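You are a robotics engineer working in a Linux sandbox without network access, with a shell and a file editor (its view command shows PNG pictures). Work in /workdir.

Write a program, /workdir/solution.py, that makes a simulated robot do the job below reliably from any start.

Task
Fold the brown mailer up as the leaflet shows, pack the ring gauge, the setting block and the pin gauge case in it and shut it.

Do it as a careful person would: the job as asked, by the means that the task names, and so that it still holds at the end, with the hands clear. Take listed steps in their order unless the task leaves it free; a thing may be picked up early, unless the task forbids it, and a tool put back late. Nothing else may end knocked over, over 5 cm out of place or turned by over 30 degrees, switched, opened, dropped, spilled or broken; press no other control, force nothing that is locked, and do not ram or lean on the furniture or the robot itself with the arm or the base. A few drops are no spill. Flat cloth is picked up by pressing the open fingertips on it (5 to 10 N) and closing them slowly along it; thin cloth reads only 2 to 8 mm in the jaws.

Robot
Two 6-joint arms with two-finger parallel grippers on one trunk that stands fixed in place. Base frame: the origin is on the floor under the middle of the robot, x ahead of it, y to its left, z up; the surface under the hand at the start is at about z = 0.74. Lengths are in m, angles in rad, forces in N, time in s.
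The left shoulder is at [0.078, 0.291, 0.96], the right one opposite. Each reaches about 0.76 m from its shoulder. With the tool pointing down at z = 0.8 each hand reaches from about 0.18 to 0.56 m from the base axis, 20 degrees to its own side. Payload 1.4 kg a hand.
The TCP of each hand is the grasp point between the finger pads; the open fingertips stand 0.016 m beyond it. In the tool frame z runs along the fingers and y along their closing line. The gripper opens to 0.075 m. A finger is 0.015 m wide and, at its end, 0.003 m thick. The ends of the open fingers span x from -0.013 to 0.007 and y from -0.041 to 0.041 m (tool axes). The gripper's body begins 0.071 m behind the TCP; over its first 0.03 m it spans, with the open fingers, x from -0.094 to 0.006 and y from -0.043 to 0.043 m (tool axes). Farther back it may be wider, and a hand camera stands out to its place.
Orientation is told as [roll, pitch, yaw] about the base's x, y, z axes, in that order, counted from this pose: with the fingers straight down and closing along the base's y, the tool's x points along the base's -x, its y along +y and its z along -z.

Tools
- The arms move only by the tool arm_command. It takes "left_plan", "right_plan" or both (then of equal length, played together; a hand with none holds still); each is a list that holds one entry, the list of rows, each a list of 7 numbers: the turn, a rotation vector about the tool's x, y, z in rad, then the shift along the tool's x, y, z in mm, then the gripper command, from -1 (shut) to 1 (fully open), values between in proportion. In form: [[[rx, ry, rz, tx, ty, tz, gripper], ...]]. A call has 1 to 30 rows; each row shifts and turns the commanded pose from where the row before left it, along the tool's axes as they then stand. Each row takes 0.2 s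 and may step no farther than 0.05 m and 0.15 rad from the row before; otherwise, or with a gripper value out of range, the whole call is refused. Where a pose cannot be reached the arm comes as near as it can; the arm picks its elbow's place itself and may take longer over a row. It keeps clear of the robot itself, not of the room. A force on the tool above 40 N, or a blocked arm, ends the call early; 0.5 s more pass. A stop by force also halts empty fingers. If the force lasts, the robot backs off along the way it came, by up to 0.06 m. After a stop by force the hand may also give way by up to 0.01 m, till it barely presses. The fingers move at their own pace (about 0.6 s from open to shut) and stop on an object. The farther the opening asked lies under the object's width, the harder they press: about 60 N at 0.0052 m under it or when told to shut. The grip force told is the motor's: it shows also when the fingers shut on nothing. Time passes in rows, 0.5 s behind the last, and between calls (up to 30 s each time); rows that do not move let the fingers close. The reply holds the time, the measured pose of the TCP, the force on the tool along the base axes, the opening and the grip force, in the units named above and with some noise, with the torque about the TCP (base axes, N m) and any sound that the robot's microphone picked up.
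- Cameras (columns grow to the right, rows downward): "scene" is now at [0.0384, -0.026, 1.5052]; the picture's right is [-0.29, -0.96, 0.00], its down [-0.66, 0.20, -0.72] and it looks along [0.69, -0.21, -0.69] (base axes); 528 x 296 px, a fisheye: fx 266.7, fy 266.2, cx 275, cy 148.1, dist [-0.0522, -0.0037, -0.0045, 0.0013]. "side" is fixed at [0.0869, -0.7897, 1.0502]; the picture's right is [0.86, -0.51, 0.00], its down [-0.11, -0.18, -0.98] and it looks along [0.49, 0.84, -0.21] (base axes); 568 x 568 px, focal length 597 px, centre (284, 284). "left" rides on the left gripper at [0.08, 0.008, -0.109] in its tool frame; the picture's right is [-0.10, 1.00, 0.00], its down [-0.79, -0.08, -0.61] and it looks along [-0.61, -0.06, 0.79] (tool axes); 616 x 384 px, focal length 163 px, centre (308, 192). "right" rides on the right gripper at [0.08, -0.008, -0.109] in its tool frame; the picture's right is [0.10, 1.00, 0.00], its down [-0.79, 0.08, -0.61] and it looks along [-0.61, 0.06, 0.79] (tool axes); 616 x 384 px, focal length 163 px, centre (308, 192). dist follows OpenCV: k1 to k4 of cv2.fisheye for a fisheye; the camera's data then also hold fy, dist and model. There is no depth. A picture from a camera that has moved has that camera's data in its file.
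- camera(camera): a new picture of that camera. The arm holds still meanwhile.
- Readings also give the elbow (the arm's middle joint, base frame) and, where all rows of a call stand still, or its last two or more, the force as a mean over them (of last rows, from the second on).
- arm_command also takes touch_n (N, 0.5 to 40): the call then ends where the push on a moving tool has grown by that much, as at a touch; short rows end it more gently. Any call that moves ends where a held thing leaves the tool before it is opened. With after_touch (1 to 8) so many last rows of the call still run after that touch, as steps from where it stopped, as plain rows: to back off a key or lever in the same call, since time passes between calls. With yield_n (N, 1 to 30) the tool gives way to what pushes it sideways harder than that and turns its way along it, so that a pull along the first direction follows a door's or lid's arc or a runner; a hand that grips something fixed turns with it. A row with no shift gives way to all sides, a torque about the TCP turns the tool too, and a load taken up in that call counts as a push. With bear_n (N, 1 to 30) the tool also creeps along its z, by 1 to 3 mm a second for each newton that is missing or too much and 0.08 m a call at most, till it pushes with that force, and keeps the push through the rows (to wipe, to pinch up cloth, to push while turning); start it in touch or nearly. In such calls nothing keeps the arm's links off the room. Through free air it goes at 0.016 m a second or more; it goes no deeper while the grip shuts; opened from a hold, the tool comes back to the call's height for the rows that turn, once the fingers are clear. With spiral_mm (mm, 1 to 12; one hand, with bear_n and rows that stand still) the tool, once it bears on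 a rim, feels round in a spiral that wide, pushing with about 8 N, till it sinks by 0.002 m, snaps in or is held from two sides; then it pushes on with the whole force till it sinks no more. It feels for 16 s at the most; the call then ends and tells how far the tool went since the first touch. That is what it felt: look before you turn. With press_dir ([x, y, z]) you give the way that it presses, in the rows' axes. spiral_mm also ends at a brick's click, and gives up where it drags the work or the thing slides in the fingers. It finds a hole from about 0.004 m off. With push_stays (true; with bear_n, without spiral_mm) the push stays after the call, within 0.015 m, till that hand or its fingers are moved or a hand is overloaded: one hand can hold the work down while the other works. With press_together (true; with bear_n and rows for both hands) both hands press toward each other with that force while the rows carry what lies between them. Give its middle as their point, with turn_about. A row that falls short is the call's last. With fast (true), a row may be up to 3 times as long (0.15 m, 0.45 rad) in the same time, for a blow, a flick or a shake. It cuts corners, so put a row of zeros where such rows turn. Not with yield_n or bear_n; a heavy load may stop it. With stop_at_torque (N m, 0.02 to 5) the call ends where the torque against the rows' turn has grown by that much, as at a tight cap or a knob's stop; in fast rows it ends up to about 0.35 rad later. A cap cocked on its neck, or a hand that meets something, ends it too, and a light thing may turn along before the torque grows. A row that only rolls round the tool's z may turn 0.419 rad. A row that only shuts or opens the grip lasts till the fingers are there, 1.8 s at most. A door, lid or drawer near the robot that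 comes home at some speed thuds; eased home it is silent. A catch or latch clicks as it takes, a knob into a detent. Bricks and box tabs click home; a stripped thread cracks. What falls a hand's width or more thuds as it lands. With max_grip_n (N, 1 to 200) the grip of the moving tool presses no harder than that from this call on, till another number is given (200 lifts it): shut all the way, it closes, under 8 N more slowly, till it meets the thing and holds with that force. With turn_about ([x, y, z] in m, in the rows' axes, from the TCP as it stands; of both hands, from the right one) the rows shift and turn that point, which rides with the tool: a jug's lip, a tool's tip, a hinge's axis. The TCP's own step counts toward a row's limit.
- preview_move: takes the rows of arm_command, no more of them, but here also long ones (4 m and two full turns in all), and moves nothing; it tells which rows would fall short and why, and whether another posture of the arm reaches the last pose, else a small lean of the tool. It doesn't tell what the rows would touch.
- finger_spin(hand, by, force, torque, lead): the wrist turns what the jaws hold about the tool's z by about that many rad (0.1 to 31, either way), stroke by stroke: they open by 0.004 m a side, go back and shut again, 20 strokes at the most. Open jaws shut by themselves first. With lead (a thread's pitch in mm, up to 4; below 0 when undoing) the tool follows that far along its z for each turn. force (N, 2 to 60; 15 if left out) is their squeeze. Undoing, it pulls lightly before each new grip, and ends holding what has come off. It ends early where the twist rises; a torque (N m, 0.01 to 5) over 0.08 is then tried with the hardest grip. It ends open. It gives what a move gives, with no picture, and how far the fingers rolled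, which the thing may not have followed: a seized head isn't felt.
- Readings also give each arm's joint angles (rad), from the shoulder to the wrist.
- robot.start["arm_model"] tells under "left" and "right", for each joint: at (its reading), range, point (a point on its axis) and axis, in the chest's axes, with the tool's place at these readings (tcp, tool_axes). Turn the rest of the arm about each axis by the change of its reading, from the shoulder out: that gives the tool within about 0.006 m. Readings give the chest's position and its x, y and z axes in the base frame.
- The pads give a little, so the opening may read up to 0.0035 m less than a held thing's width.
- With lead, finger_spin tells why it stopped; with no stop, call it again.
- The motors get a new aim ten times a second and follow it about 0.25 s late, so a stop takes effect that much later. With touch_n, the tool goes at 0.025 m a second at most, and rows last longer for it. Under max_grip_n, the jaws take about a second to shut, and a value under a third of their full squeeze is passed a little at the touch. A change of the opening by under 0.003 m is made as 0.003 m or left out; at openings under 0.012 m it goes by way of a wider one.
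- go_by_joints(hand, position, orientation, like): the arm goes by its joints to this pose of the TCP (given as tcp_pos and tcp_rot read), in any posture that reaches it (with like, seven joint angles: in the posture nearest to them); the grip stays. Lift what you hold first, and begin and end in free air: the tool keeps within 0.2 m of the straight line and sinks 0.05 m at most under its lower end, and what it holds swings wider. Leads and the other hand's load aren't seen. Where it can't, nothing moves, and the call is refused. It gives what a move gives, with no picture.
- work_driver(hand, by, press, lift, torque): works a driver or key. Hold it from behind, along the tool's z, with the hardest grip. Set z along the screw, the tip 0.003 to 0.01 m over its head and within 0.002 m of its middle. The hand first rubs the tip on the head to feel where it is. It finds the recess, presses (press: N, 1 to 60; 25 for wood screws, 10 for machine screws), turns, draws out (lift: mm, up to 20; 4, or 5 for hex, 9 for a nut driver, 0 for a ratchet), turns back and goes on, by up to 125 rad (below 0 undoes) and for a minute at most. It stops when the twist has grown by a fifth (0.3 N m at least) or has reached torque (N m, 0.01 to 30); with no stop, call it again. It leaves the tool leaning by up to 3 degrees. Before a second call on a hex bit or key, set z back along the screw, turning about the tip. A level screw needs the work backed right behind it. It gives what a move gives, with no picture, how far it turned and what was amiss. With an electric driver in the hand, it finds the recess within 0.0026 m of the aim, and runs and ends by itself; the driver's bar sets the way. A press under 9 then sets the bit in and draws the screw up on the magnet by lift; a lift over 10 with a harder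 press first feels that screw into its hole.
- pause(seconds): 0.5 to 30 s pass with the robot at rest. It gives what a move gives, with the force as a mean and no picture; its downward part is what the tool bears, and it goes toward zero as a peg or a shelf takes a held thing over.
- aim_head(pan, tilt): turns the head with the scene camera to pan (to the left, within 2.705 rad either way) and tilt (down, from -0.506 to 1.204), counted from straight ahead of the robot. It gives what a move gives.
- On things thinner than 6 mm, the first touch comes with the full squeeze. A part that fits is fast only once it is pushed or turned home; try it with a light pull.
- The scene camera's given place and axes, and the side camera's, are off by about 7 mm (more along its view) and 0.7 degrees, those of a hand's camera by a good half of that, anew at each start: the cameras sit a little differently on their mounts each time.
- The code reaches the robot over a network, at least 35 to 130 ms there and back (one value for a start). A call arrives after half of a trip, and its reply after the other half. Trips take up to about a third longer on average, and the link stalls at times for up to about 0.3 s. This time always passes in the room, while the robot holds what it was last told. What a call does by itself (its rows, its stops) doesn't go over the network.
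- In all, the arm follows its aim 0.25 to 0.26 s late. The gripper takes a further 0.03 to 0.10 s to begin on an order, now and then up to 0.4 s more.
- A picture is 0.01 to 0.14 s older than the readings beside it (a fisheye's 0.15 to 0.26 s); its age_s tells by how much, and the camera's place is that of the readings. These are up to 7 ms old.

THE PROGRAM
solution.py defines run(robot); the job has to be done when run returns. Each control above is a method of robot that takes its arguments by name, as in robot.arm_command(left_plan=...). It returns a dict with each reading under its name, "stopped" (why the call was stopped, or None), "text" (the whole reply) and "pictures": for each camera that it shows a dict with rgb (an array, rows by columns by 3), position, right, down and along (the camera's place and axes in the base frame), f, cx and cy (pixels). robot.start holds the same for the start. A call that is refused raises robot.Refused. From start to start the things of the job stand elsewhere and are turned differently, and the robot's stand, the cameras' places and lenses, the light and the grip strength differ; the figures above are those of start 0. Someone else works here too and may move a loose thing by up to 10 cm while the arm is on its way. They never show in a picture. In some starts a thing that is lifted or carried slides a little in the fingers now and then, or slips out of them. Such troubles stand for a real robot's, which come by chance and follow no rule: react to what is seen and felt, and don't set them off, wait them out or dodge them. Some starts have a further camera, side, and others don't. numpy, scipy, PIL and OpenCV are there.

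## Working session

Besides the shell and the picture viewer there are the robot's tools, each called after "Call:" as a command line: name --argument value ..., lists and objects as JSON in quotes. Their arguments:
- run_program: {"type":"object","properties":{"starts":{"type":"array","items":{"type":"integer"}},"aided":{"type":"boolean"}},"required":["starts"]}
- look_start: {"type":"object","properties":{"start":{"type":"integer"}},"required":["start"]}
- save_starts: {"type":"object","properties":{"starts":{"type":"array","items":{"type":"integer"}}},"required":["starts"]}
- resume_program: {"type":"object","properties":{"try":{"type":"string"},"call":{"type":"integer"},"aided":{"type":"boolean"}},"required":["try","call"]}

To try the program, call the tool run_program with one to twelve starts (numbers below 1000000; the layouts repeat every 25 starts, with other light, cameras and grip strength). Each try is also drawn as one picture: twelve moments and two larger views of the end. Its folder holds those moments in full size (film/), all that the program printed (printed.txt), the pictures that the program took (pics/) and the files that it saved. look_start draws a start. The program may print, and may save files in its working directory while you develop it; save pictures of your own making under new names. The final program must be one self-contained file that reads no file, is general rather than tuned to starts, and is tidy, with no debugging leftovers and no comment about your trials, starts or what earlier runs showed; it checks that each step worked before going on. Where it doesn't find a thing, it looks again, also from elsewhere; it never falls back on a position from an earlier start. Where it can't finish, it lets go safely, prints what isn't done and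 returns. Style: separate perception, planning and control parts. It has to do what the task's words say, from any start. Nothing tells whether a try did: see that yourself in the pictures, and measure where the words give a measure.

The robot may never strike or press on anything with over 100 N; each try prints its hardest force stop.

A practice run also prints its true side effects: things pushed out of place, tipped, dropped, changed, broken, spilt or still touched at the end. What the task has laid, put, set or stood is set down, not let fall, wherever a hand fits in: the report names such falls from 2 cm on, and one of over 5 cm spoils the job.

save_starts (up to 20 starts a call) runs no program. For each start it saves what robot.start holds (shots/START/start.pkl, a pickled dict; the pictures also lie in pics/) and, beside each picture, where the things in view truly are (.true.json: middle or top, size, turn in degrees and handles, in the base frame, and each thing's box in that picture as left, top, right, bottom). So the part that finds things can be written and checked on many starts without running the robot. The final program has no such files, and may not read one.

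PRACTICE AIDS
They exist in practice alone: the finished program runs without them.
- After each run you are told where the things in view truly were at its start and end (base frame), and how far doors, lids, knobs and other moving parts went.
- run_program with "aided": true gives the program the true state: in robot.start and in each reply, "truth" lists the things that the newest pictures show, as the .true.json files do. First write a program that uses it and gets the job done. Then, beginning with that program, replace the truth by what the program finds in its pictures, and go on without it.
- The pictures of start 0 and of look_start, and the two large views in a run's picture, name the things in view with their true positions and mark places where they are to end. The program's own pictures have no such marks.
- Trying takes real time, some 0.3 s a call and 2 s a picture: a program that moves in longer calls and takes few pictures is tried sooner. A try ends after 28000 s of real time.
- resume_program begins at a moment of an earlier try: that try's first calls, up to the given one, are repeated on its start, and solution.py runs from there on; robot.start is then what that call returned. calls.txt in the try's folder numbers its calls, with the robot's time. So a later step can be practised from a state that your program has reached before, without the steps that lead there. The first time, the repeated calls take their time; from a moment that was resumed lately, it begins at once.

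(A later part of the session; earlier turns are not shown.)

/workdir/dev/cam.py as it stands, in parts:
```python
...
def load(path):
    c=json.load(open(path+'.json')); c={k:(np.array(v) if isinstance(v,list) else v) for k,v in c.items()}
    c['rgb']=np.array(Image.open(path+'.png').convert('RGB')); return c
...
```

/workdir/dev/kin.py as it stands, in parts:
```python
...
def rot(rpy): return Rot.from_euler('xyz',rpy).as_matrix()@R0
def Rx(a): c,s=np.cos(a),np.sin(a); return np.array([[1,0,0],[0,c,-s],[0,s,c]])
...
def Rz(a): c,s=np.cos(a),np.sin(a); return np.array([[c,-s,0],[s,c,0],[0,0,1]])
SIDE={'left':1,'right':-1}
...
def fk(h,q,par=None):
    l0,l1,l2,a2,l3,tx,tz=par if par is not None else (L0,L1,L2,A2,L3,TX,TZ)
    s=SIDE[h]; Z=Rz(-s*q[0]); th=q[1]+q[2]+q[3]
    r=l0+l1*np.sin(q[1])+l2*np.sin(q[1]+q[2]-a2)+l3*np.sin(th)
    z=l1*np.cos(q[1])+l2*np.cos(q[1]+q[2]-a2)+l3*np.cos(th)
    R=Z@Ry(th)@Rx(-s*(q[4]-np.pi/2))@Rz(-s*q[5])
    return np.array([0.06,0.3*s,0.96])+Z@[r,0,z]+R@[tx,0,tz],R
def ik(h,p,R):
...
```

```bash
cd /workdir/dev; cat > ctl1.py <<'EOF'
import pickle, time, os
LOG=open('log.txt','w')
def say(*a): print(*a,file=LOG,flush=True)
SHORT={'front wall':'F','back wall':'B','lid':'Lid','tuck flap':'T'}
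for _s in ['left','right']:
    for _n,_k in [('front ear','fe'),('back ear','be'),('outer wall','o'),('wall top','t'),('inner wall','i'),('lid wing','w')]: SHORT[_s+' '+_n]=_s[0].upper()+_k
def things(tr): return tr['things'] if isinstance(tr,dict) else tr
def state(tr):
    if not tr: return ''
    T={t['name']:t for t in things(tr)}; m=T.get('brown mailer')
    out=('box %s %.0f t%.0f '%(m['centre'],m['yaw']+90,m['tilt']) if m else '')
    return out+' '.join('%s=%.0f'%(k,T['brown mailer '+n]['now']) for n,k in SHORT.items() if 'brown mailer '+n in T and abs(T['brown mailer '+n]['now'])>0.6)
FRIC=np.radians([0.3,0.95,0.75,0.75,0.6,0.45])
class Ctl:
    """true poses in, rows out"""
    def __init__(s,robot,off,frame):
        s.robot=robot; s.last=robot.start; s.log=[]; s.off=off; s.n=0
        s.o=np.array([frame[0],frame[1],0.74]); s.B=Rz(frame[2])
        s.cmd={h:s.raw(h) for h in SIDE}; s.grip={h:2*s.last[h+'_width']/0.075-1 for h in SIDE}
        s.grip={h:(1 if g>0.97 else -1 if g<-0.85 else g) for h,g in s.grip.items()}
        s.aim={h:s.true(h) for h in SIDE}; s.lead={h:np.zeros(6) for h in SIDE}
        key='/workdir/dev/state_%s.pkl'%str(s.last['left_joint angles']+s.last['right_joint angles']+[s.last['time']]).replace(' ','')[:200]
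        if s.last['time']>0:
            import glob
            best=None
            for f in sorted(glob.glob('/workdir/runs/*/states.pkl'))[::-1]:
                for st in pickle.load(open(f,'rb')):
                    if abs(st['time']-s.last['time'])<0.11 and np.abs(np.array(st['q'])-(list(s.last['left_joint angles'])+list(s.last['right_joint angles']))).max()<0.01: best=st
                if best: break
            if best: s.cmd,s.grip,s.aim,s.lead=best['cmd'],best['grip'],best['aim'],best['lead']; say('restored',f)
            else: say('NOT restored')
        s.states=[]
    def raw(s,h): return np.array(s.last[h+'_tcp_pos']),rot(s.last[h+'_tcp_rot'])
    def true(s,h):
        p,R=fk(h,ik(h,*s.raw(h))[0]+s.off[h]); return s.B.T@(p-s.o)*1000,s.B.T@R
    def joints(s,h,p,R):
        q,m=ik(h,s.o+s.B@p/1000,s.B@R); return q-s.off[h],m
    def path(s,h,way,step,ang):
        p,R=s.aim[h]; g=s.grip[h]; out=[]
        for w in way:
            p2,R2=np.array(w[0],float),w[1]; g=w[2] if len(w)>2 else g
            rv=Rot.from_matrix(R.T@R2).as_rotvec()
            n=int(max(1,np.ceil(np.linalg.norm(p2-p)/step),np.ceil(np.linalg.norm(rv)/ang)))
            for i in range(1,n+1): out.append((p+(p2-p)*i/n,R@Rot.from_rotvec(rv*i/n).as_matrix(),g))
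            p,R=p2,R2
        return out
    def move(s,tag='',step=30,ang=0.11,opts={},comp=1.0,**ways):
        paths={h:s.path(h,w,step,ang) for h,w in ways.items()}
        n=max(map(len,paths.values()))
        for h in paths: paths[h]+=[paths[h][-1]]*(n-len(paths[h]))
        for i in range(0,n,30):
            plan={}
            for h,pa in paths.items():
                p,R=s.cmd[h]; rows=[]; q0=s.joints(h,*s.aim[h])[0]
                for a,A,g in pa[i:i+30]:
                    q,m=s.joints(h,a,A)
                    if m<0: say('  unreachable',h,a.round(),q.round(2),round(m,2))
                    s.lead[h]=np.clip(s.lead[h]+(q-q0)*2,-FRIC*comp,FRIC*comp); q0=q
                    p2,R2=fk(h,q+s.lead[h])
                    rows.append([float(v) for v in [*Rot.from_matrix(R.T@R2).as_rotvec(),*(R.T@(p2-p)*1000),g]]); p,R=p2,R2
                s.cmd[h]=(p,R); s.aim[h]=(a,A); s.grip[h]=g; plan[h+'_plan']=[rows]
            r=s.last=s.robot.arm_command(**plan,**opts); s.n+=1
            odd=[l for l in r['text'].split('\n') if not l.startswith(('time','left_','right_','chest','head pan','left joints','right joints','truth'))]
            for h in paths:
                p,R=s.true(h); say('#%d'%s.n,'%.1f'%r['time'],tag,h[0],'aim',s.aim[h][0].round(0),'err',(p-s.aim[h][0]).round(1),np.degrees(Rot.from_matrix(R@s.aim[h][1].T).as_rotvec()).round(0),'F',(s.B.T@r[h+'_wrist_force']).round(1),'w%.1f'%(r[h+'_width']*1000))
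            st=state(r.get('truth'))
            if st!=getattr(s,'st',None): say('      ',st); s.st=st
            if odd or r['stopped']: say('   !!',r['stopped'],odd)
            short=r['stopped'] or any('out of reach' in l for l in odd)
            if short:
                for h in paths: s.cmd[h]=s.raw(h); s.aim[h]=s.true(h); s.lead[h]=np.zeros(6)
            s.log.append(dict(kind='move',tag=tag,cmd=dict(s.cmd),reply={k:v for k,v in r.items() if k!='pictures'}))
            s.states.append(dict(time=r['time'],q=list(r['left_joint angles'])+list(r['right_joint angles']),cmd=dict(s.cmd),grip=dict(s.grip),aim=dict(s.aim),lead=dict(s.lead)))
            if short: break
        return r
    def look(s,*cams):
        for cam in cams:
            r=s.robot.camera(camera=cam); pic=r['pictures'][cam]; s.n+=1
            s.log.append(dict(kind='pic',cam=cam,pic=pic,cmd=dict(s.cmd),truth=r.get('truth'),reply={k:v for k,v in s.last.items() if k!='pictures'}))
            say('#%d'%s.n,'pic',cam,state(r.get('truth')))
    def save(s): pickle.dump(s.log,open('log.pkl','wb')); pickle.dump(s.states,open('states.pkl','wb'))
def ori(z,y):
    z=np.array(z,float);z/=np.linalg.norm(z);y=np.array(y,float);y-=z*(y@z);y/=np.linalg.norm(y);return np.c_[np.cross(y,z),y,z]
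def tip(p,R,g=-1,at=(-3,0,16)): return (np.array(p,float)-R@np.array(at,float),R,g)
def D(a): return np.radians(a)
OFF2={'left':D([0.4,1.0,-1.6,1.9,2.3,-0.9]),'right':D([1.,-0.5,1.1,-2.1,1.7,0.7])}
FR2=(0.3894,0.0308,D(1.95))
def run(robot):
    c=Ctl(robot,OFF2,FR2)
    try: experiment(c)
    finally: c.save()
EOF
cat > exp1.py <<'EOF'
def experiment(c):
    Dn=rot([0,0,0])
    RL=Rx(D(-20))@Dn; RR=Rx(D(25))@Dn
    c.move(left=[tip([-95,190,100],RL)],right=[tip([-40,-20,100],RR)])
    c.robot.aim_head(pan=0,tilt=1.1); c.n+=1; c.look('scene')
    c.move(left=[tip([-95,175,20],RL)],right=[tip([-40,0,20],RR)])
    c.look('left','right')
    for z in [10,6,3,0,-3,-6,-10,-14]:
        c.move('down',step=4,left=[tip([-95,175,max(z,-3)],RL)],right=[tip([-40,0,z],RR)])
    c.look('left')
    for y in [168,162,158,154,150]:
        c.move('in',step=4,left=[tip([-95,y,0],RL)])
    c.look('left')
    for a in [5,10,20,30,45,60,75,90]:
        r=50
        c.move('arc',step=4,left=[tip([-95,100+r*np.cos(D(a)),1+r*np.sin(D(a))],RL)])
    c.look('left','side')
    c.move('off',left=[tip([-95,180,60],RL)])
    c.robot.pause(seconds=3); c.look('left')
EOF
python3 -c "
import pickle;print(pickle.load(open('fit_005_start2.pkl','rb'))[:2])"
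cat kin.py ctl1.py exp1.py > ../solution.py
cat > last.sh <<'EOF'
#!/bin/bash
d=$(ls -d /workdir/runs/* | tail -1); echo $d; cat $d/log.txt; tail -5 $d/printed.txt
EOF
cat > sheet.py <<'EOF'
import sys,glob,os
from PIL import Image, ImageDraw
# usage: sheet.py [run] [cols] [first] [last] [scale]
a=sys.argv[1:]
d=sorted(glob.glob('/workdir/runs/*'))[-1] if not a or a[0]=='-' else sorted(glob.glob('/workdir/runs/'+a[0]+'*'))[0]
cols=int(a[1]) if len(a)>1 else 3
fs=[f for f in sorted(glob.glob(d+'/pics/*.png')) if not os.path.basename(f).startswith('000')]
if len(a)>2: fs=eval('fs[%s]'%a[2]) if ',' not in a[2] else [fs[int(i)] for i in a[2].split(',') if i]
sc=float(a[3]) if len(a)>3 else 1
w,h=int(616*sc),int(384*sc)
W=Image.new('RGB',(w*cols,h*((len(fs)+cols-1)//cols)))
for k,f in enumerate(fs):
    im=Image.open(f).convert('RGB')
    if im.size==(568,568): im=im.crop((0,184,568,568)) if os.environ.get('CROP','1')=='1' else im.resize((384,384))
    im=im.resize((int(im.size[0]*sc),int(im.size[1]*sc)),Image.LANCZOS); ImageDraw.Draw(im).text((3,3),os.path.basename(f)[:-4],fill=(255,255,0)); W.paste(im,(w*(k%cols),h*(k//cols)))
W.save('/tmp/a.png'); print(d,len(fs))
EOF
chmod +x last.sh
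```

```text
(array([0.38947272, 0.03100063]), np.float64(0.03481254172634776))
```

Call:
run_program --starts '[2]' --aided true

```text
start 2: the program ran to its end; ended at 32 s after 34 calls; force stops 0; side effects: mailer is still touched; picture: runs/006_start2/film.png
truly, at the start (base frame, m): brown mailer middle [0.389, 0.031, 0.741], turned -88.0 degrees; ring gauge middle [0.727, 0.368, 0.748], turned -105.0 degrees; brown mailer inside top [0.393, 0.031, 0.743], turned -88.0 degrees; setting block middle [0.535, 0.274, 0.748], turned 149.0 degrees; pin gauge case middle [0.511, -0.377, 0.748], turned -105.0 degrees; brown mailer right front ear middle [0.297, -0.1, 0.741], turned to -0.0 degrees (shut 90.0, open 0.0); brown mailer front wall middle [0.292, 0.027, 0.741], turned to 0.0 degrees (shut 90.0, open 0.0); brown mailer right outer wall middle [0.394, -0.109, 0.741], turned to -0.0 degrees (shut 90.0, open 0.0); brown mailer right wall top middle [0.396, -0.149, 0.741], turned to 0.0 degrees (shut 90.0, open 0.0); brown mailer right inner wall middle [0.397, -0.188, 0.741], turned to 0.0 degrees (shut 90.0, open 0.0); brown mailer right back ear middle [0.491, -0.093, 0.741], turned to 0.0 degrees (shut 90.0, open 0.0); brown mailer left front ear middle [0.288, 0.155, 0.741], turned to -0.0 degrees (shut 90.0, open 0.0); brown mailer back wall middle [0.488, 0.034, 0.741], turned to -0.0 degrees (shut 90.0, open 0.0); brown mailer left inner wall middle [0.382, 0.25, 0.741], turned to 0.0 degrees (shut 90.0, open 0.0); brown mailer left outer wall middle [0.385, 0.171, 0.741], turned to 0.0 degrees (shut 90.0, open 0.0); brown mailer left wall top middle [0.383, 0.211, 0.741], turned to 0.0 degrees (shut 90.0, open 0.0)
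truly, at the end (base frame, m): brown mailer middle [0.39, 0.033, 0.741], turned -88.0 degrees; ring gauge middle [0.727, 0.368, 0.748], turned -105.0 degrees; brown mailer inside top [0.394, 0.034, 0.743], turned -88.0 degrees; setting block middle [0.535, 0.274, 0.748], turned 149.0 degrees; pin gauge case middle [0.511, -0.377, 0.748], turned -105.0 degrees; brown mailer front wall middle [0.292, 0.03, 0.741], turned to 0.0 degrees (shut 90.0, open 0.0); brown mailer left front ear middle [0.289, 0.158, 0.742], turned to 0.0 degrees (shut 90.0, open 0.0); brown mailer left wall top middle [0.384, 0.213, 0.742], turned to -0.0 degrees (shut 90.0, open 0.0); brown mailer right front ear middle [0.298, -0.097, 0.742], turned to 0.0 degrees (shut 90.0, open 0.0); brown mailer left outer wall middle [0.385, 0.173, 0.742], turned to 0.0 degrees (shut 90.0, open 0.0); brown mailer left inner wall middle [0.383, 0.252, 0.742], turned to -0.0 degrees (shut 90.0, open 0.0); brown mailer right outer wall middle [0.395, -0.106, 0.741], turned to 0.0 degrees (shut 90.0, open 0.0); brown mailer back wall middle [0.488, 0.037, 0.741], turned to -0.0 degrees (shut 90.0, open 0.0); brown mailer right wall top middle [0.396, -0.146, 0.742], turned to -0.0 degrees (shut 90.0, open 0.0); brown mailer right back ear middle [0.491, -0.091, 0.742], turned to 0.0 degrees (shut 90.0, open 0.0); brown mailer left back ear middle [0.482, 0.164, 0.742], turned to 0.0 degrees (shut 90.0, open 0.0)
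truly, parts that move: brown mailer right front ear turns from 90 (shut) to 0 (open) degrees: -0 at the start, -0 to -0 on the way, 0 at the end; brown mailer front wall turns from 90 (shut) to 0 (open) degrees: 0 at the start, 0 to 0.1 on the way, 0 at the end; brown mailer right outer wall turns from 90 (shut) to 0 (open) degrees: -0 at the start, -0 to -0 on the way, 0 at the end; brown mailer right wall top turns from 90 (shut) to 0 (open) degrees: 0 at the start, 0 to 0 on the way, -0 at the end; brown mailer right inner wall turns from 90 (shut) to 0 (open) degrees: 0 at the start, 0 to 0 on the way, 0 at the end; brown mailer right back ear turns from 90 (shut) to 0 (open) degrees: 0 at the start, 0 to 0 on the way, 0 at the end; brown mailer left front ear turns from 90 (shut) to 0 (open) degrees: -0 at the start, -0 to -0 on the way, 0 at the end; brown mailer back wall turns from 90 (shut) to 0 (open) degrees: -0 at the start, -0 to -0 on the way, -0 at the end
```

```bash
cd /workdir/dev; ./last.sh; python3 sheet.py
```

```text
/workdir/runs/006_start2
#1 2.8  l aim [-98. 195. 115.] err [-2.9 -0.2 -1.6] [-0.  1.  0.] F [1.2 1.6 2.2] w0.0
#1 2.8  r aim [-43. -27. 115.] err [-0.5 -1.5 -1.5] [-0. -0.  0.] F [-1.  -1.   0.5] w0.0
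       box [0.389, 0.031, 0.741] 2 t0 
#3 pic scene box [0.389, 0.031, 0.741] 2 t0 
#4 5.3  l aim [-98. 180.  35.] err [-3.5 -0.9 -0.7] [-0.  1. -0.] F [0.9 0.8 2.4] w0.0
#4 5.3  r aim [-43.  -7.  35.] err [-2.8 -1.6 -2.6] [-0.  0. -0.] F [-0.4 -0.8  0.8] w0.0
#5 pic left box [0.389, 0.031, 0.741] 2 t0 
#6 pic right box [0.389, 0.031, 0.741] 2 t0 
#7 6.7 down l aim [-98. 180.  25.] err [-3.6 -0.9 -1.3] [-0.  1. -0.] F [0.7 0.9 0.3] w0.0
#7 6.7 down r aim [-43.  -7.  25.] err [-2.4 -1.3 -1.8] [-0.  0. -0.] F [ 0.5 -0.8  1.3] w0.0
#8 7.5 down l aim [-98. 180.  21.] err [-3.5 -0.9 -1.1] [-0.  1. -0.] F [0.6 0.3 2.5] w0.0
#8 7.5 down r aim [-43.  -7.  21.] err [-2.4 -1.4 -1.9] [-0.  0. -0.] F [ 0.3 -0.2  1.7] w0.0
#9 8.3 down l aim [-98. 180.  18.] err [-3.6 -1.  -1.3] [-0.  1. -0.] F [0.3 0.5 1. ] w0.0
#9 8.3 down r aim [-43.  -7.  18.] err [-2.5 -1.4  0.8] [-0.  0. -0.] F [ 0.4 -1.9  4.1] w0.0
#10 9.1 down l aim [-98. 180.  15.] err [-3.2 -1.1 -0.3] [-0.  1. -0.] F [0.  1.3 5.2] w0.0
#10 9.1 down r aim [-43.  -7.  15.] err [-2.5 -1.3  3.7] [-0.  0. -0.] F [ 0.3 -0.5  4.5] w0.0
#11 9.8 down l aim [-98. 180.  12.] err [-3.2 -1.1  2.5] [-0.  1. -0.] F [-0.3  2.5  8.3] w0.0
#11 9.8 down r aim [-43.  -7.  12.] err [-2.6 -1.3  6.5] [-0.  0. -0.] F [-0.9 -1.3  6.2] w0.0
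#12 10.6 down l aim [-98. 180.  12.] err [-3.2 -1.1  2.5] [-0.  1. -0.] F [-0.5  1.2  7.6] w0.0
#12 10.6 down r aim [-43.  -7.   9.] err [-2.6 -1.2  9.3] [-0.  0. -0.] F [-1.3 -3.1  8.5] w0.0
#13 11.4 down l aim [-98. 180.  12.] err [-3.2 -1.1  2.5] [-0.  1. -0.] F [-0.1  3.   8. ] w0.0
#13 11.4 down r aim [-43.  -7.   5.] err [-2.4 -0.2 12.9] [ 0.  0. -0.] F [-1.2 -3.9  9.4] w0.0
       box [0.39, 0.032, 0.741] 2 t0 
#14 12.2 down l aim [-98. 180.  12.] err [-3.2 -1.   2.5] [-0.  1. -0.] F [-0.1  2.2  6.9] w0.0
#14 12.2 down r aim [-43.  -7.   1.] err [-1.8  0.3 16.7] [ 1.  1. -0.] F [-1.5 -4.  11.7] w0.0
       box [0.39, 0.033, 0.741] 2 t0 
#15 pic left box [0.39, 0.033, 0.741] 2 t0 
#16 13.3 in l aim [-98. 173.  15.] err [-3.2  5.1  0.1] [1. 1. 0.] F [1.4 4.8 3.5] w0.0
#17 14.3 in l aim [-98. 167.  15.] err [-3.4  9.9  0. ] [2. 1. 1.] F [-1.   7.1  8.4] w0.0
#18 15.1 in l aim [-98. 163.  15.] err [-3.1 13.3  0.4] [3. 1. 1.] F [-0.3  8.1  9.3] w0.0
#19 15.9 in l aim [-98. 159.  15.] err [-3.2 16.4 -0. ] [4. 1. 1.] F [-1.7  8.6  9.2] w0.0
#20 16.7 in l aim [-98. 155.  15.] err [-3.1 19.9  0.1] [5. 1. 1.] F [-2.2  9.2 11.1] w0.0
#21 pic left box [0.39, 0.033, 0.741] 2 t0 
#22 17.8 arc l aim [-98. 155.  20.] err [-4.8  9.9 -1.9] [ 3.  1. -0.] F [ 0.9  2.6 -1. ] w0.0
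#23 18.8 arc l aim [-98. 155.  25.] err [-1.   3.5  0.1] [ 1.  0. -0.] F [-0.3  0.  -1.6] w0.0
#24 19.9 arc l aim [-98. 152.  33.] err [ 2.1  2.3 -0.2] [ 1. -0.  0.] F [-0.4  0.6 -1.9] w0.0
#25 21.1 arc l aim [-98. 149.  41.] err [ 2.6  2.1 -0.7] [ 1. -1.  0.] F [-0.4  0.4 -1.9] w0.0
#26 22.5 arc l aim [-98. 141.  51.] err [ 2.5  2.2 -0.1] [ 1. -1.  0.] F [-0.3 -0.5 -2. ] w0.0
#27 23.9 arc l aim [-98. 130.  59.] err [2.  0.7 1.2] [ 0. -1.  0.] F [ 1.7  0.5 -2.9] w0.0
#28 25.3 arc l aim [-98. 118.  64.] err [1.2 0.  2. ] [ 0. -1.  0.] F [ 0.1 -0.  -0.7] w0.0
#29 26.7 arc l aim [-98. 105.  66.] err [ 1.  -1.2  4. ] [ 0. -0. -0.] F [-0.9  1.3 -0.2] w0.0
#30 pic left box [0.39, 0.033, 0.741] 2 t0 
#31 pic side box [0.39, 0.033, 0.741] 2 t0 
#32 28.1 off l aim [-98. 185.  75.] err [-2.2 -0.2  0.5] [-0.  0. -0.] F [ 1.8 -0.5 -1.2] w0.0
#33 pic left box [0.39, 0.033, 0.741] 2 t0 
/workdir/runs/006_start2 8
```

View /tmp/a.png

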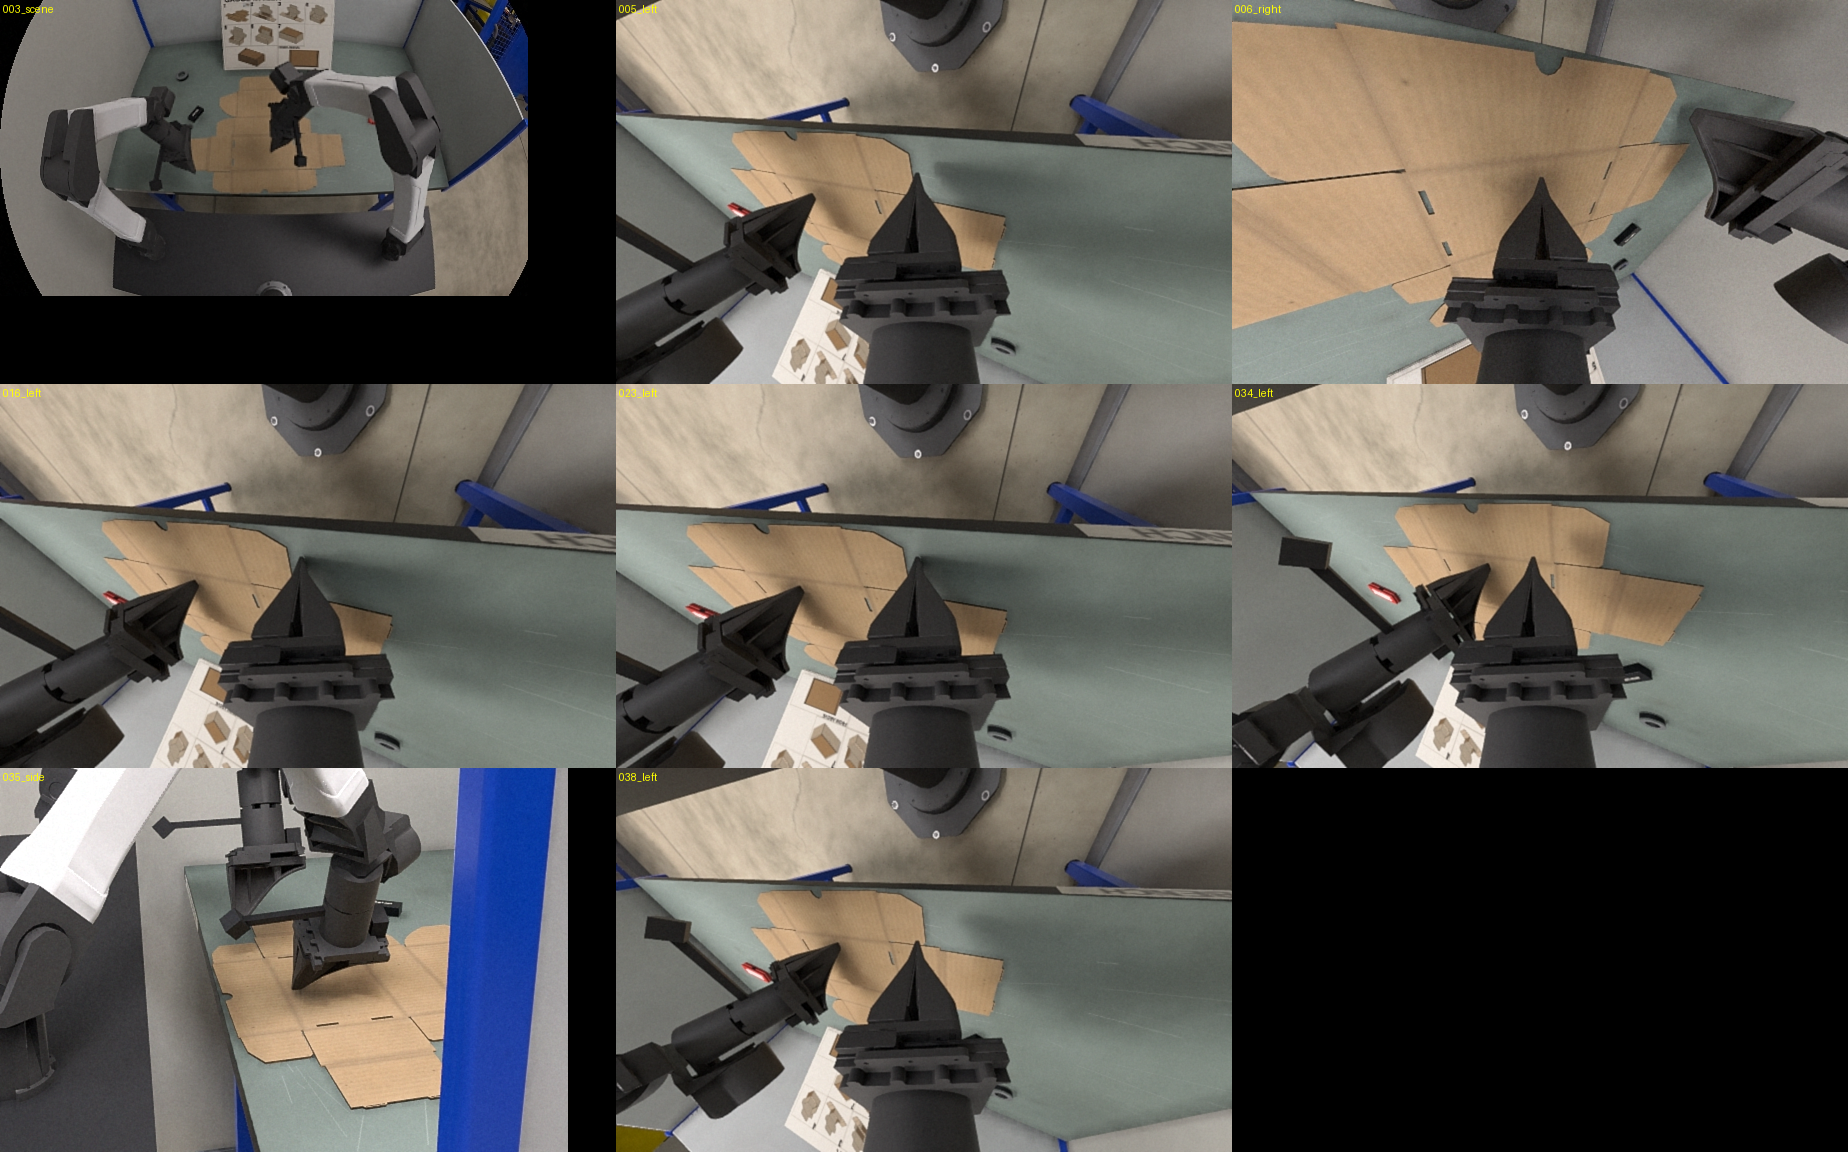

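```bash
cd /workdir/dev; cat > exp1.py <<'EOF'
def experiment(c):
    Dn=rot([0,0,0])
    RL=Rx(D(-20))@Dn; RR=Rx(D(25))@Dn
    c.move(left=[tip([-95,190,100],RL)],right=[tip([-40,-20,100],RR)])
    c.robot.aim_head(pan=0,tilt=1.1); c.n+=1; c.look('scene')
    c.move(left=[tip([-92,170,20],RL)],right=[tip([-40,0,20],RR)])
    c.move('down',step=4,left=[tip([-92,170,1.5],RL)],right=[tip([-40,0,-14],RR)])
    c.look('left')
    for y in [166,162,158,154,150]:
        c.move('in',step=4,left=[tip([-92,y,1.5],RL)])
    c.look('left')
    for a in [5,10,20,30,45,60,75,90]:
        r=50
        c.move('arc',step=4,left=[tip([-92,100+r*np.cos(D(a)),1+r*np.sin(D(a))],RL)])
    c.look('left','side')
    c.move('off',left=[tip([-95,180,60],RL)])
    c.robot.pause(seconds=3); c.look('left')
EOF
cat kin.py ctl1.py exp1.py > ../solution.py
```

```text
(no output)
```

Call:
run_program --starts '[2]' --aided true

```text
start 2: the program ran to its end; ended at 27 s after 25 calls; force stops 0; side effects: mailer is still touched; picture: runs/007_start2/film.png
truly, at the start (base frame, m): brown mailer middle [0.389, 0.031, 0.741], turned -88.0 degrees; ring gauge middle [0.727, 0.368, 0.748], turned -105.0 degrees; brown mailer inside top [0.393, 0.031, 0.743], turned -88.0 degrees; setting block middle [0.535, 0.274, 0.748], turned 149.0 degrees; pin gauge case middle [0.511, -0.377, 0.748], turned -105.0 degrees; brown mailer right front ear middle [0.297, -0.1, 0.741], turned to -0.0 degrees (shut 90.0, open 0.0); brown mailer front wall middle [0.292, 0.027, 0.741], turned to 0.0 degrees (shut 90.0, open 0.0); brown mailer right outer wall middle [0.394, -0.109, 0.741], turned to -0.0 degrees (shut 90.0, open 0.0); brown mailer right wall top middle [0.396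, -0.149, 0.741], turned to 0.0 degrees (shut 90.0, open 0.0); brown mailer right inner wall middle [0.397, -0.188, 0.741], turned to 0.0 degrees (shut 90.0, open 0.0); brown mailer right back ear middle [0.491, -0.093, 0.741], turned to 0.0 degrees (shut 90.0, open 0.0); brown mailer left front ear middle [0.288, 0.155, 0.741], turned to -0.0 degrees (shut 90.0, open 0.0); brown mailer back wall middle [0.488, 0.034, 0.741], turned to -0.0 degrees (shut 90.0, open 0.0); brown mailer left inner wall middle [0.382, 0.25, 0.741], turned to 0.0 degrees (shut 90.0, open 0.0); brown mailer left outer wall middle [0.385, 0.171, 0.741], turned to 0.0 degrees (shut 90.0, open 0.0); brown mailer left wall top middle [0.383, 0.211, 0.741], turned to 0.0 degrees (shut 90.0, open 0.0)
truly, at the end (base frame, m): brown mailer middle [0.39, 0.033, 0.741], turned -88.0 degrees; ring gauge middle [0.727, 0.368, 0.748], turned -105.0 degrees; brown mailer inside top [0.394, 0.033, 0.743], turned -88.0 degrees; setting block middle [0.535, 0.274, 0.748], turned 149.0 degrees; pin gauge case middle [0.511, -0.377, 0.748], turned -105.0 degrees; brown mailer front wall middle [0.292, 0.03, 0.741], turned to 0.0 degrees (shut 90.0, open 0.0); brown mailer left front ear middle [0.289, 0.157, 0.742], turned to 0.0 degrees (shut 90.0, open 0.0); brown mailer left wall top middle [0.384, 0.213, 0.742], turned to -0.0 degrees (shut 90.0, open 0.0); brown mailer right front ear middle [0.298, -0.098, 0.742], turned to 0.0 degrees (shut 90.0, open 0.0); brown mailer left inner wall middle [0.383, 0.252, 0.742], turned to -0.0 degrees (shut 90.0, open 0.0); brown mailer left outer wall middle [0.385, 0.173, 0.742], turned to 0.0 degrees (shut 90.0, open 0.0); brown mailer right outer wall middle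 [0.395, -0.107, 0.741], turned to 0.0 degrees (shut 90.0, open 0.0); brown mailer back wall middle [0.488, 0.036, 0.741], turned to -0.0 degrees (shut 90.0, open 0.0); brown mailer right wall top middle [0.396, -0.147, 0.742], turned to -0.0 degrees (shut 90.0, open 0.0); brown mailer right back ear middle [0.491, -0.091, 0.742], turned to 0.0 degrees (shut 90.0, open 0.0); brown mailer left back ear middle [0.482, 0.164, 0.742], turned to 0.0 degrees (shut 90.0, open 0.0)
truly, parts that move: brown mailer right front ear turns from 90 (shut) to 0 (open) degrees: -0 at the start, -0 to -0 on the way, 0 at the end; brown mailer front wall turns from 90 (shut) to 0 (open) degrees: 0 at the start, 0 to 0.1 on the way, 0 at the end; brown mailer right outer wall turns from 90 (shut) to 0 (open) degrees: -0 at the start, -0 to -0 on the way, 0 at the end; brown mailer right wall top turns from 90 (shut) to 0 (open) degrees: 0 at the start, 0 to 0 on the way, -0 at the end; brown mailer right inner wall turns from 90 (shut) to 0 (open) degrees: 0 at the start, 0 to 0 on the way, 0 at the end; brown mailer right back ear turns from 90 (shut) to 0 (open) degrees: 0 at the start, 0 to 0 on the way, 0 at the end; brown mailer left front ear turns from 90 (shut) to 0 (open) degrees: -0 at the start, -0 to -0 on the way, 0 at the end; brown mailer back wall turns from 90 (shut) to 0 (open) degrees: -0 at the start, -0 to -0 on the way, -0 at the end
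```

```bash
cd /workdir/dev; ./last.sh; python3 sheet.py - 3 1:
```

```text
/workdir/runs/007_start2
#1 2.8  l aim [-98. 195. 115.] err [-2.5 -0.2 -1.5] [ 0.  0. -0.] F [0.4 0.9 2.3] w0.0
#1 2.8  r aim [-43. -27. 115.] err [ 0.7 -1.2 -0.8] [ 0. -0. -0.] F [-0.2 -0.6  0.8] w0.0
       box [0.389, 0.031, 0.741] 2 t0 
#3 pic scene box [0.389, 0.031, 0.741] 2 t0 
#4 5.3  l aim [-95. 175.  35.] err [-3.1 -1.2 -1. ] [-0.  1.  0.] F [0.8 0.9 2. ] w0.0
#4 5.3  r aim [-43.  -7.  35.] err [-3.  -2.  -2.5] [-0.  1. -0.] F [-2.  -1.2  1.4] w0.0
#5 7.7 down l aim [-95. 175.  17.] err [-5.  -0.9 -1.7] [-0.  1.  0.] F [ 1.5 -0.3  2.4] w0.0
#5 7.7 down r aim [-43.  -7.   1.] err [-2.   0.1 16.7] [ 1.  1. -0.] F [-2.2 -4.9 10.7] w0.0
       box [0.39, 0.032, 0.741] 2 t0 
#6 pic left box [0.39, 0.032, 0.741] 2 t0 
#7 8.6 in l aim [-95. 171.  17.] err [-4.9  2.6 -1.6] [-0.  1.  0.] F [-2.6  4.3  5.1] w0.0
#8 9.4 in l aim [-95. 167.  17.] err [-5.   5.7 -1.5] [1. 1. 0.] F [1.1 5.7 6.6] w0.0
#9 10.2 in l aim [-95. 163.  17.] err [-4.9  9.1 -1.4] [1. 1. 0.] F [-1.6  7.1  8.3] w0.0
#10 11.0 in l aim [-95. 159.  17.] err [-4.9 12.6 -1.3] [3. 1. 0.] F [-1.9  6.6  7.3] w0.0
       box [0.39, 0.033, 0.741] 2 t0 
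#11 11.8 in l aim [-95. 155.  17.] err [-4.8 15.4 -1.2] [4. 1. 0.] F [0.4 8.6 9.5] w0.0
#12 pic left box [0.39, 0.033, 0.741] 2 t0 
#13 12.7 arc l aim [-95. 155.  20.] err [-4.7 10.2 -2.6] [ 3.  1. -0.] F [ 2.1  2.8 -2.2] w0.0
#14 13.7 arc l aim [-95. 155.  25.] err [-1.2  4.3 -0.4] [ 2.  0. -0.] F [ 1.   1.7 -1.7] w0.0
#15 14.9 arc l aim [-95. 152.  33.] err [ 2.3  2.6 -0.6] [ 1. -1. -0.] F [-0.2 -0.1 -1.8] w0.0
#16 16.1 arc l aim [-95. 149.  41.] err [2.  3.3 0.1] [ 1. -1.  0.] F [-0.4  0.6 -1.6] w0.0
#17 17.5 arc l aim [-95. 141.  51.] err [2.2 2.1 0.6] [ 1. -1. -0.] F [-2.   0.5 -0.8] w0.0
#18 18.9 arc l aim [-95. 130.  59.] err [2.1 1.2 0.4] [ 1. -1. -0.] F [-0.4  0.3 -1.7] w0.0
#19 20.3 arc l aim [-95. 118.  64.] err [1.5 1.  1.6] [ 0. -1. -0.] F [-0.5  0.2 -1.8] w0.0
#20 21.6 arc l aim [-95. 105.  66.] err [-1.   0.4  3.3] [ 0. -0. -0.] F [-1.6  1.3 -0.5] w0.0
#21 pic left box [0.39, 0.033, 0.741] 2 t0 
#22 pic side box [0.39, 0.033, 0.741] 2 t0 
#23 23.0 off l aim [-98. 185.  75.] err [-4.2 -0.6  0.6] [ 0.  1. -0.] F [ 2.7 -1.  -0.8] w0.0
#24 pic left box [0.39, 0.033, 0.741] 2 t0 
/workdir/runs/007_start2 5
```

```bash
cd /workdir/dev; cat > exp1.py <<'EOF'
def experiment(c):
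    Dn=rot([0,0,0])
    RL=Rx(D(-12))@Dn; RR=Rx(D(15))@Dn
    B=(-3,37.5,16)
    c.move(left=[tip([-95,190,100],RL,1,B)],right=[tip([-40,-40,100],RR)])
    c.robot.aim_head(pan=0,tilt=1.1); c.n+=1; c.look('scene')
    c.move(left=[tip([-92,168,20],RL,1,B)],right=[tip([-40,-20,20],RR)])
    c.move('down',step=4,left=[tip([-92,168,-2],RL,1,B)],right=[tip([-40,-20,-8],RR)])
    c.look('left')
    for y in [-12,-4,4]:
        c.move('drag',step=4,right=[tip([-40,y,-8],RR)])
    c.move('hold',step=4,right=[tip([-40,4,-16],RR)])
    c.look('left')
    c.move('in',step=4,left=[tip([-92,158,-1],RL,1,B)])
    for a in [5,10,20,30,45,60,75,90]:
        r=50
        c.move('arc',step=4,left=[tip([-92,108+r*np.cos(D(a)),r*np.sin(D(a))],RL,1,B)])
        if a in (10,30): c.look('left')
    c.look('left','side')
    c.move('off',left=[tip([-95,180,70],RL,1,B)])
    c.robot.pause(seconds=3); c.look('left')
EOF
cat kin.py ctl1.py exp1.py > ../solution.py
```

```text
(no output)
```

Call:
run_program --starts '[2]' --aided true

```text
start 2: the program ran to its end; ended at 28 s after 27 calls; force stops 0; side effects: mailer is still touched; picture: runs/008_start2/film.png
truly, at the start (base frame, m): brown mailer middle [0.389, 0.031, 0.741], turned -88.0 degrees; ring gauge middle [0.727, 0.368, 0.748], turned -105.0 degrees; brown mailer inside top [0.393, 0.031, 0.743], turned -88.0 degrees; setting block middle [0.535, 0.274, 0.748], turned 149.0 degrees; pin gauge case middle [0.511, -0.377, 0.748], turned -105.0 degrees; brown mailer right front ear middle [0.297, -0.1, 0.741], turned to -0.0 degrees (shut 90.0, open 0.0); brown mailer front wall middle [0.292, 0.027, 0.741], turned to 0.0 degrees (shut 90.0, open 0.0); brown mailer right outer wall middle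 [0.394, -0.109, 0.741], turned to -0.0 degrees (shut 90.0, open 0.0); brown mailer right wall top middle [0.396, -0.149, 0.741], turned to 0.0 degrees (shut 90.0, open 0.0); brown mailer right inner wall middle [0.397, -0.188, 0.741], turned to 0.0 degrees (shut 90.0, open 0.0); brown mailer right back ear middle [0.491, -0.093, 0.741], turned to 0.0 degrees (shut 90.0, open 0.0); brown mailer left front ear middle [0.288, 0.155, 0.741], turned to -0.0 degrees (shut 90.0, open 0.0); brown mailer back wall middle [0.488, 0.034, 0.741], turned to -0.0 degrees (shut 90.0, open 0.0); brown mailer left inner wall middle [0.382, 0.25, 0.741], turned to 0.0 degrees (shut 90.0, open 0.0); brown mailer left outer wall middle [0.385, 0.171, 0.741], turned to 0.0 degrees (shut 90.0, open 0.0); brown mailer left wall top middle [0.383, 0.211, 0.741], turned to 0.0 degrees (shut 90.0, open 0.0)
truly, at the end (base frame, m): brown mailer middle [0.391, 0.042, 0.741], turned -89.0 degrees; ring gauge middle [0.727, 0.368, 0.748], turned -105.0 degrees; brown mailer inside top [0.395, 0.042, 0.743], turned -89.0 degrees; setting block middle [0.535, 0.274, 0.748], turned 149.0 degrees; pin gauge case middle [0.511, -0.377, 0.748], turned -105.0 degrees; brown mailer front wall middle [0.294, 0.04, 0.742], turned to 0.2 degrees (shut 90.0, open 0.0); brown mailer left front ear middle [0.292, 0.168, 0.742], turned to -0.0 degrees (shut 90.0, open 0.0); brown mailer right front ear middle [0.298, -0.087, 0.742], turned to 0.0 degrees (shut 90.0, open 0.0); brown mailer right outer wall middle [0.395, -0.098, 0.741], turned to 0.0 degrees (shut 90.0, open 0.0); brown mailer left outer wall middle [0.388, 0.182, 0.742], turned to 0.0 degrees (shut 90.0, open 0.0); brown mailer back wall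 middle [0.489, 0.045, 0.742], turned to -0.0 degrees (shut 90.0, open 0.0); brown mailer left wall top middle [0.387, 0.222, 0.742], turned to 0.0 degrees (shut 90.0, open 0.0); brown mailer right wall top middle [0.395, -0.137, 0.742], turned to -0.0 degrees (shut 90.0, open 0.0); brown mailer left inner wall middle [0.386, 0.261, 0.742], turned to -0.0 degrees (shut 90.0, open 0.0); brown mailer right back ear middle [0.491, -0.083, 0.742], turned to 0.0 degrees (shut 90.0, open 0.0); brown mailer right inner wall middle [0.396, -0.177, 0.742], turned to -0.0 degrees (shut 90.0, open 0.0)
truly, parts that move: brown mailer right front ear turns from 90 (shut) to 0 (open) degrees: -0 at the start, -0 to -0 on the way, 0 at the end; brown mailer front wall turns from 90 (shut) to 0 (open) degrees: 0 at the start, 0 to 0.3 on the way, 0.2 at the end; brown mailer right outer wall turns from 90 (shut) to 0 (open) degrees: -0 at the start, -0 to -0 on the way, 0 at the end; brown mailer right wall top turns from 90 (shut) to 0 (open) degrees: 0 at the start, 0 to 0 on the way, -0 at the end; brown mailer right inner wall turns from 90 (shut) to 0 (open) degrees: 0 at the start, 0 to 0 on the way, -0 at the end; brown mailer right back ear turns from 90 (shut) to 0 (open) degrees: 0 at the start, 0 to 0 on the way, 0 at the end; brown mailer left front ear turns from 90 (shut) to 0 (open) degrees: -0 at the start, -0 to 14.1 on the way, -0 at the end; brown mailer back wall turns from 90 (shut) to 0 (open) degrees: -0 at the start, -0 to -0 on the way, -0 at the end
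```

```bash
cd /workdir/dev; ./last.sh; python3 sheet.py - 3 1:
```

```text
/workdir/runs/008_start2
#1 3.0  l aim [-98. 157. 123.] err [-1.8  0.7 -2. ] [-0.  0. -0.] F [0.5 1.1 2.2] w75.0
#1 3.0  r aim [-43. -44. 115.] err [ 0.8 -0.4 -0.3] [ 0. -0.  0.] F [-2.3 -1.7  0. ] w0.0
       box [0.389, 0.031, 0.741] 2 t0 
#3 pic scene box [0.389, 0.031, 0.741] 2 t0 
#4 5.5  l aim [-95. 135.  43.] err [-3.4 -0.9 -0.9] [-0.  0. -0.] F [0.3 1.3 1.7] w75.0
#4 5.5  r aim [-43. -24.  35.] err [-3.4 -1.  -2.4] [ 0.  1. -0.] F [-0.9 -1.2  1.5] w0.0
#5 7.5 down l aim [-95. 135.  21.] err [-4.  -1.   2.2] [-0.  1. -0.] F [0.2 1.3 6.8] w75.0
#5 7.5 down r aim [-43. -24.   7.] err [-3.5 -0.9 10.6] [ 0.  1. -0.] F [-1.8 -1.9  8.4] w0.0
#6 pic left box [0.389, 0.031, 0.741] 2 t0 
#7 8.6 drag r aim [-43. -16.   7.] err [-2.3 -5.4 11. ] [-1.  1. -0.] F [-1.4 -3.9  6. ] w0.0
       box [0.39, 0.033, 0.741] 2 t0 
#8 9.6 drag r aim [-43.  -8.   7.] err [-1.5 -5.4 10.8] [-1.  1. -0.] F [-4.5 -5.2  5.6] w0.0
       box [0.391, 0.039, 0.741] 1 t0 
#9 10.6 drag r aim [-43.  -0.   7.] err [ -1.4 -11.6  10.9] [-2.  1. -0.] F [-1.9 -5.6  7.7] w0.0
       box [0.391, 0.04, 0.741] 1 t0 
#10 11.6 hold r aim [-43.  -0.  -1.] err [ -1.3 -11.3  18.4] [-2.  1. -0.] F [-4.1 -8.3 13. ] w0.0
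#11 pic left box [0.391, 0.04, 0.741] 1 t0 
#12 12.8 in l aim [-95. 125.  22.] err [-3.6  7.1  0.3] [ 2.  1. -0.] F [-1.1  2.2  5.4] w75.0
#13 13.8 arc l aim [-95. 124.  28.] err [-3.3  7.3 -1.2] [2. 1. 0.] F [-0.2  3.1 -1.8] w75.0
       box [0.391, 0.04, 0.741] 1 t0 Lfe=3
#14 14.8 arc l aim [-95. 124.  32.] err [-3.4  7.9 -1. ] [2. 1. 0.] F [-0.   1.7 -2.2] w75.0
       box [0.391, 0.04, 0.741] 1 t0 Lfe=7
#15 pic left box [0.391, 0.04, 0.741] 1 t0 Lfe=7
#16 16.1 arc l aim [-95. 122.  41.] err [-3.3  8.9 -2. ] [ 2.  1. -0.] F [ 1.1  1.9 -3.1] w75.0
       box [0.391, 0.04, 0.741] 1 t0 Lfe=14
#17 17.3 arc l aim [-95. 118.  48.] err [2.6 2.4 0. ] [ 1. -1. -0.] F [-0.3  0.1 -1.5] w75.0
       box [0.391, 0.041, 0.741] 1 t0 
#18 pic left box [0.391, 0.041, 0.741] 1 t0 
#19 18.8 arc l aim [-95. 110.  59.] err [ 3.1  2.3 -0. ] [ 1. -1. -0.] F [ 0.3  0.8 -1.3] w75.0
#20 20.1 arc l aim [-95. 100.  67.] err [ 2.8  1.6 -0.6] [ 1. -1. -0.] F [-0.4  0.4 -1.5] w75.0
#21 21.5 arc l aim [-95.  88.  72.] err [2.2 1.3 0.7] [ 0. -1. -0.] F [-1.4  0.7 -0.4] w75.0
       box [0.391, 0.042, 0.741] 1 t0 
#22 22.9 arc l aim [-95.  75.  73.] err [-0.6  1.7 -1.5] [ 0. -0. -0.] F [-2.   1.1  0.3] w75.0
#23 pic left box [0.391, 0.042, 0.741] 1 t0 
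#24 pic side box [0.391, 0.042, 0.741] 1 t0 
#25 24.3 off l aim [-98. 147.  93.] err [-2.2 -0.5  0.6] [ 0.  0. -0.] F [ 1.7 -1.4 -1.1] w75.0
#26 pic left box [0.391, 0.042, 0.741] 1 t0 
/workdir/runs/008_start2 7
```

```bash
cd /workdir/dev; cat >> ctl1.py <<'EOF'
REF={'':(0,0),'front wall':(-98,0),'back wall':(98.2,0),'left inner wall':(0,219),'right inner wall':(0,-219),'left outer wall':(0,139.9),'right outer wall':(0,-139.9)}
def truth(c): return {t['name'][13:] if t['name'].startswith('brown') else t['name']:t for t in things(c.last['truth'])}
def ang(c,n): return truth(c).get(n,{'now':np.nan})['now']
def reframe(c):
    T=truth(c); o=np.array(T['']['centre']); o[2]=0.74
    yaw=D(T['']['yaw']+90)
    if 'left outer wall' in T and 'right outer wall' in T:
        d=np.array(T['left outer wall']['pivot'])-T['right outer wall']['pivot']; yaw=np.arctan2(-d[0],d[1])
    B=Rz(yaw)
    for h in SIDE:
        p,R=c.aim[h]; c.aim[h]=(B.T@(c.B@p+(c.o-o)*1000),B.T@c.B@R)
    c.o,c.B=o,B
EOF
cat > exp1.py <<'EOF'
def experiment(c):
    Dn=rot([0,0,0]); RR=Rx(D(15))@Dn
    B=(-3,37.5,16)
    L=lambda y,z,t,x=-92: tip([x,y,z],Rx(D(-t))@Dn,1,B)
    c.move(left=[L(190,100,20)],right=[tip([-40,-40,100],RR)])
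    c.robot.aim_head(pan=0,tilt=1.1); c.n+=1; c.look('scene')
    for t0,t1 in [(45,45),(35,55),(20,55)]:
        reframe(c); say('--- try',t0,t1)
        c.move(left=[L(165,20,t0)],right=[tip([-40,-20,20],RR)])
        c.move('down',step=6,left=[L(165,-1,t0)],right=[tip([-40,-20,-8],RR)])
        c.move('drag',step=4,right=[tip([-40,0,-8],RR),tip([-40,0,-16],RR)])
        reframe(c)
        c.move('in',step=4,left=[L(150,0,t0)])
        c.move('up',step=4,left=[L(148,8,(t0+t1)/2),L(146,14,t1)])
        c.look('left')
        c.move('push',step=4,left=[L(138,14,t1)])
        c.look('left')
        if ang(c,'left front ear')>8: break
        c.move('off',left=[L(180,30,t0)],right=[tip([-40,-20,20],RR)])
    for a in [45,70,90,110]:
        r=45
        c.move('arc',step=8,left=[L(100+r*np.cos(D(b)),r*np.sin(D(b)),t1-b/3) for b in range(25,a+1,10)])
        c.move('back',step=8,left=[L(100+r*np.cos(D(b)),r*np.sin(D(b)),t1-b/3) for b in range(a,0+8,-10)])
        c.robot.pause(seconds=3); c.n+=1; c.look('left')
    c.move('off',left=[L(200,70,20)])
    c.robot.pause(seconds=10); c.look('left')
EOF
cat kin.py ctl1.py exp1.py > ../solution.py
```

```text
(no output)
```

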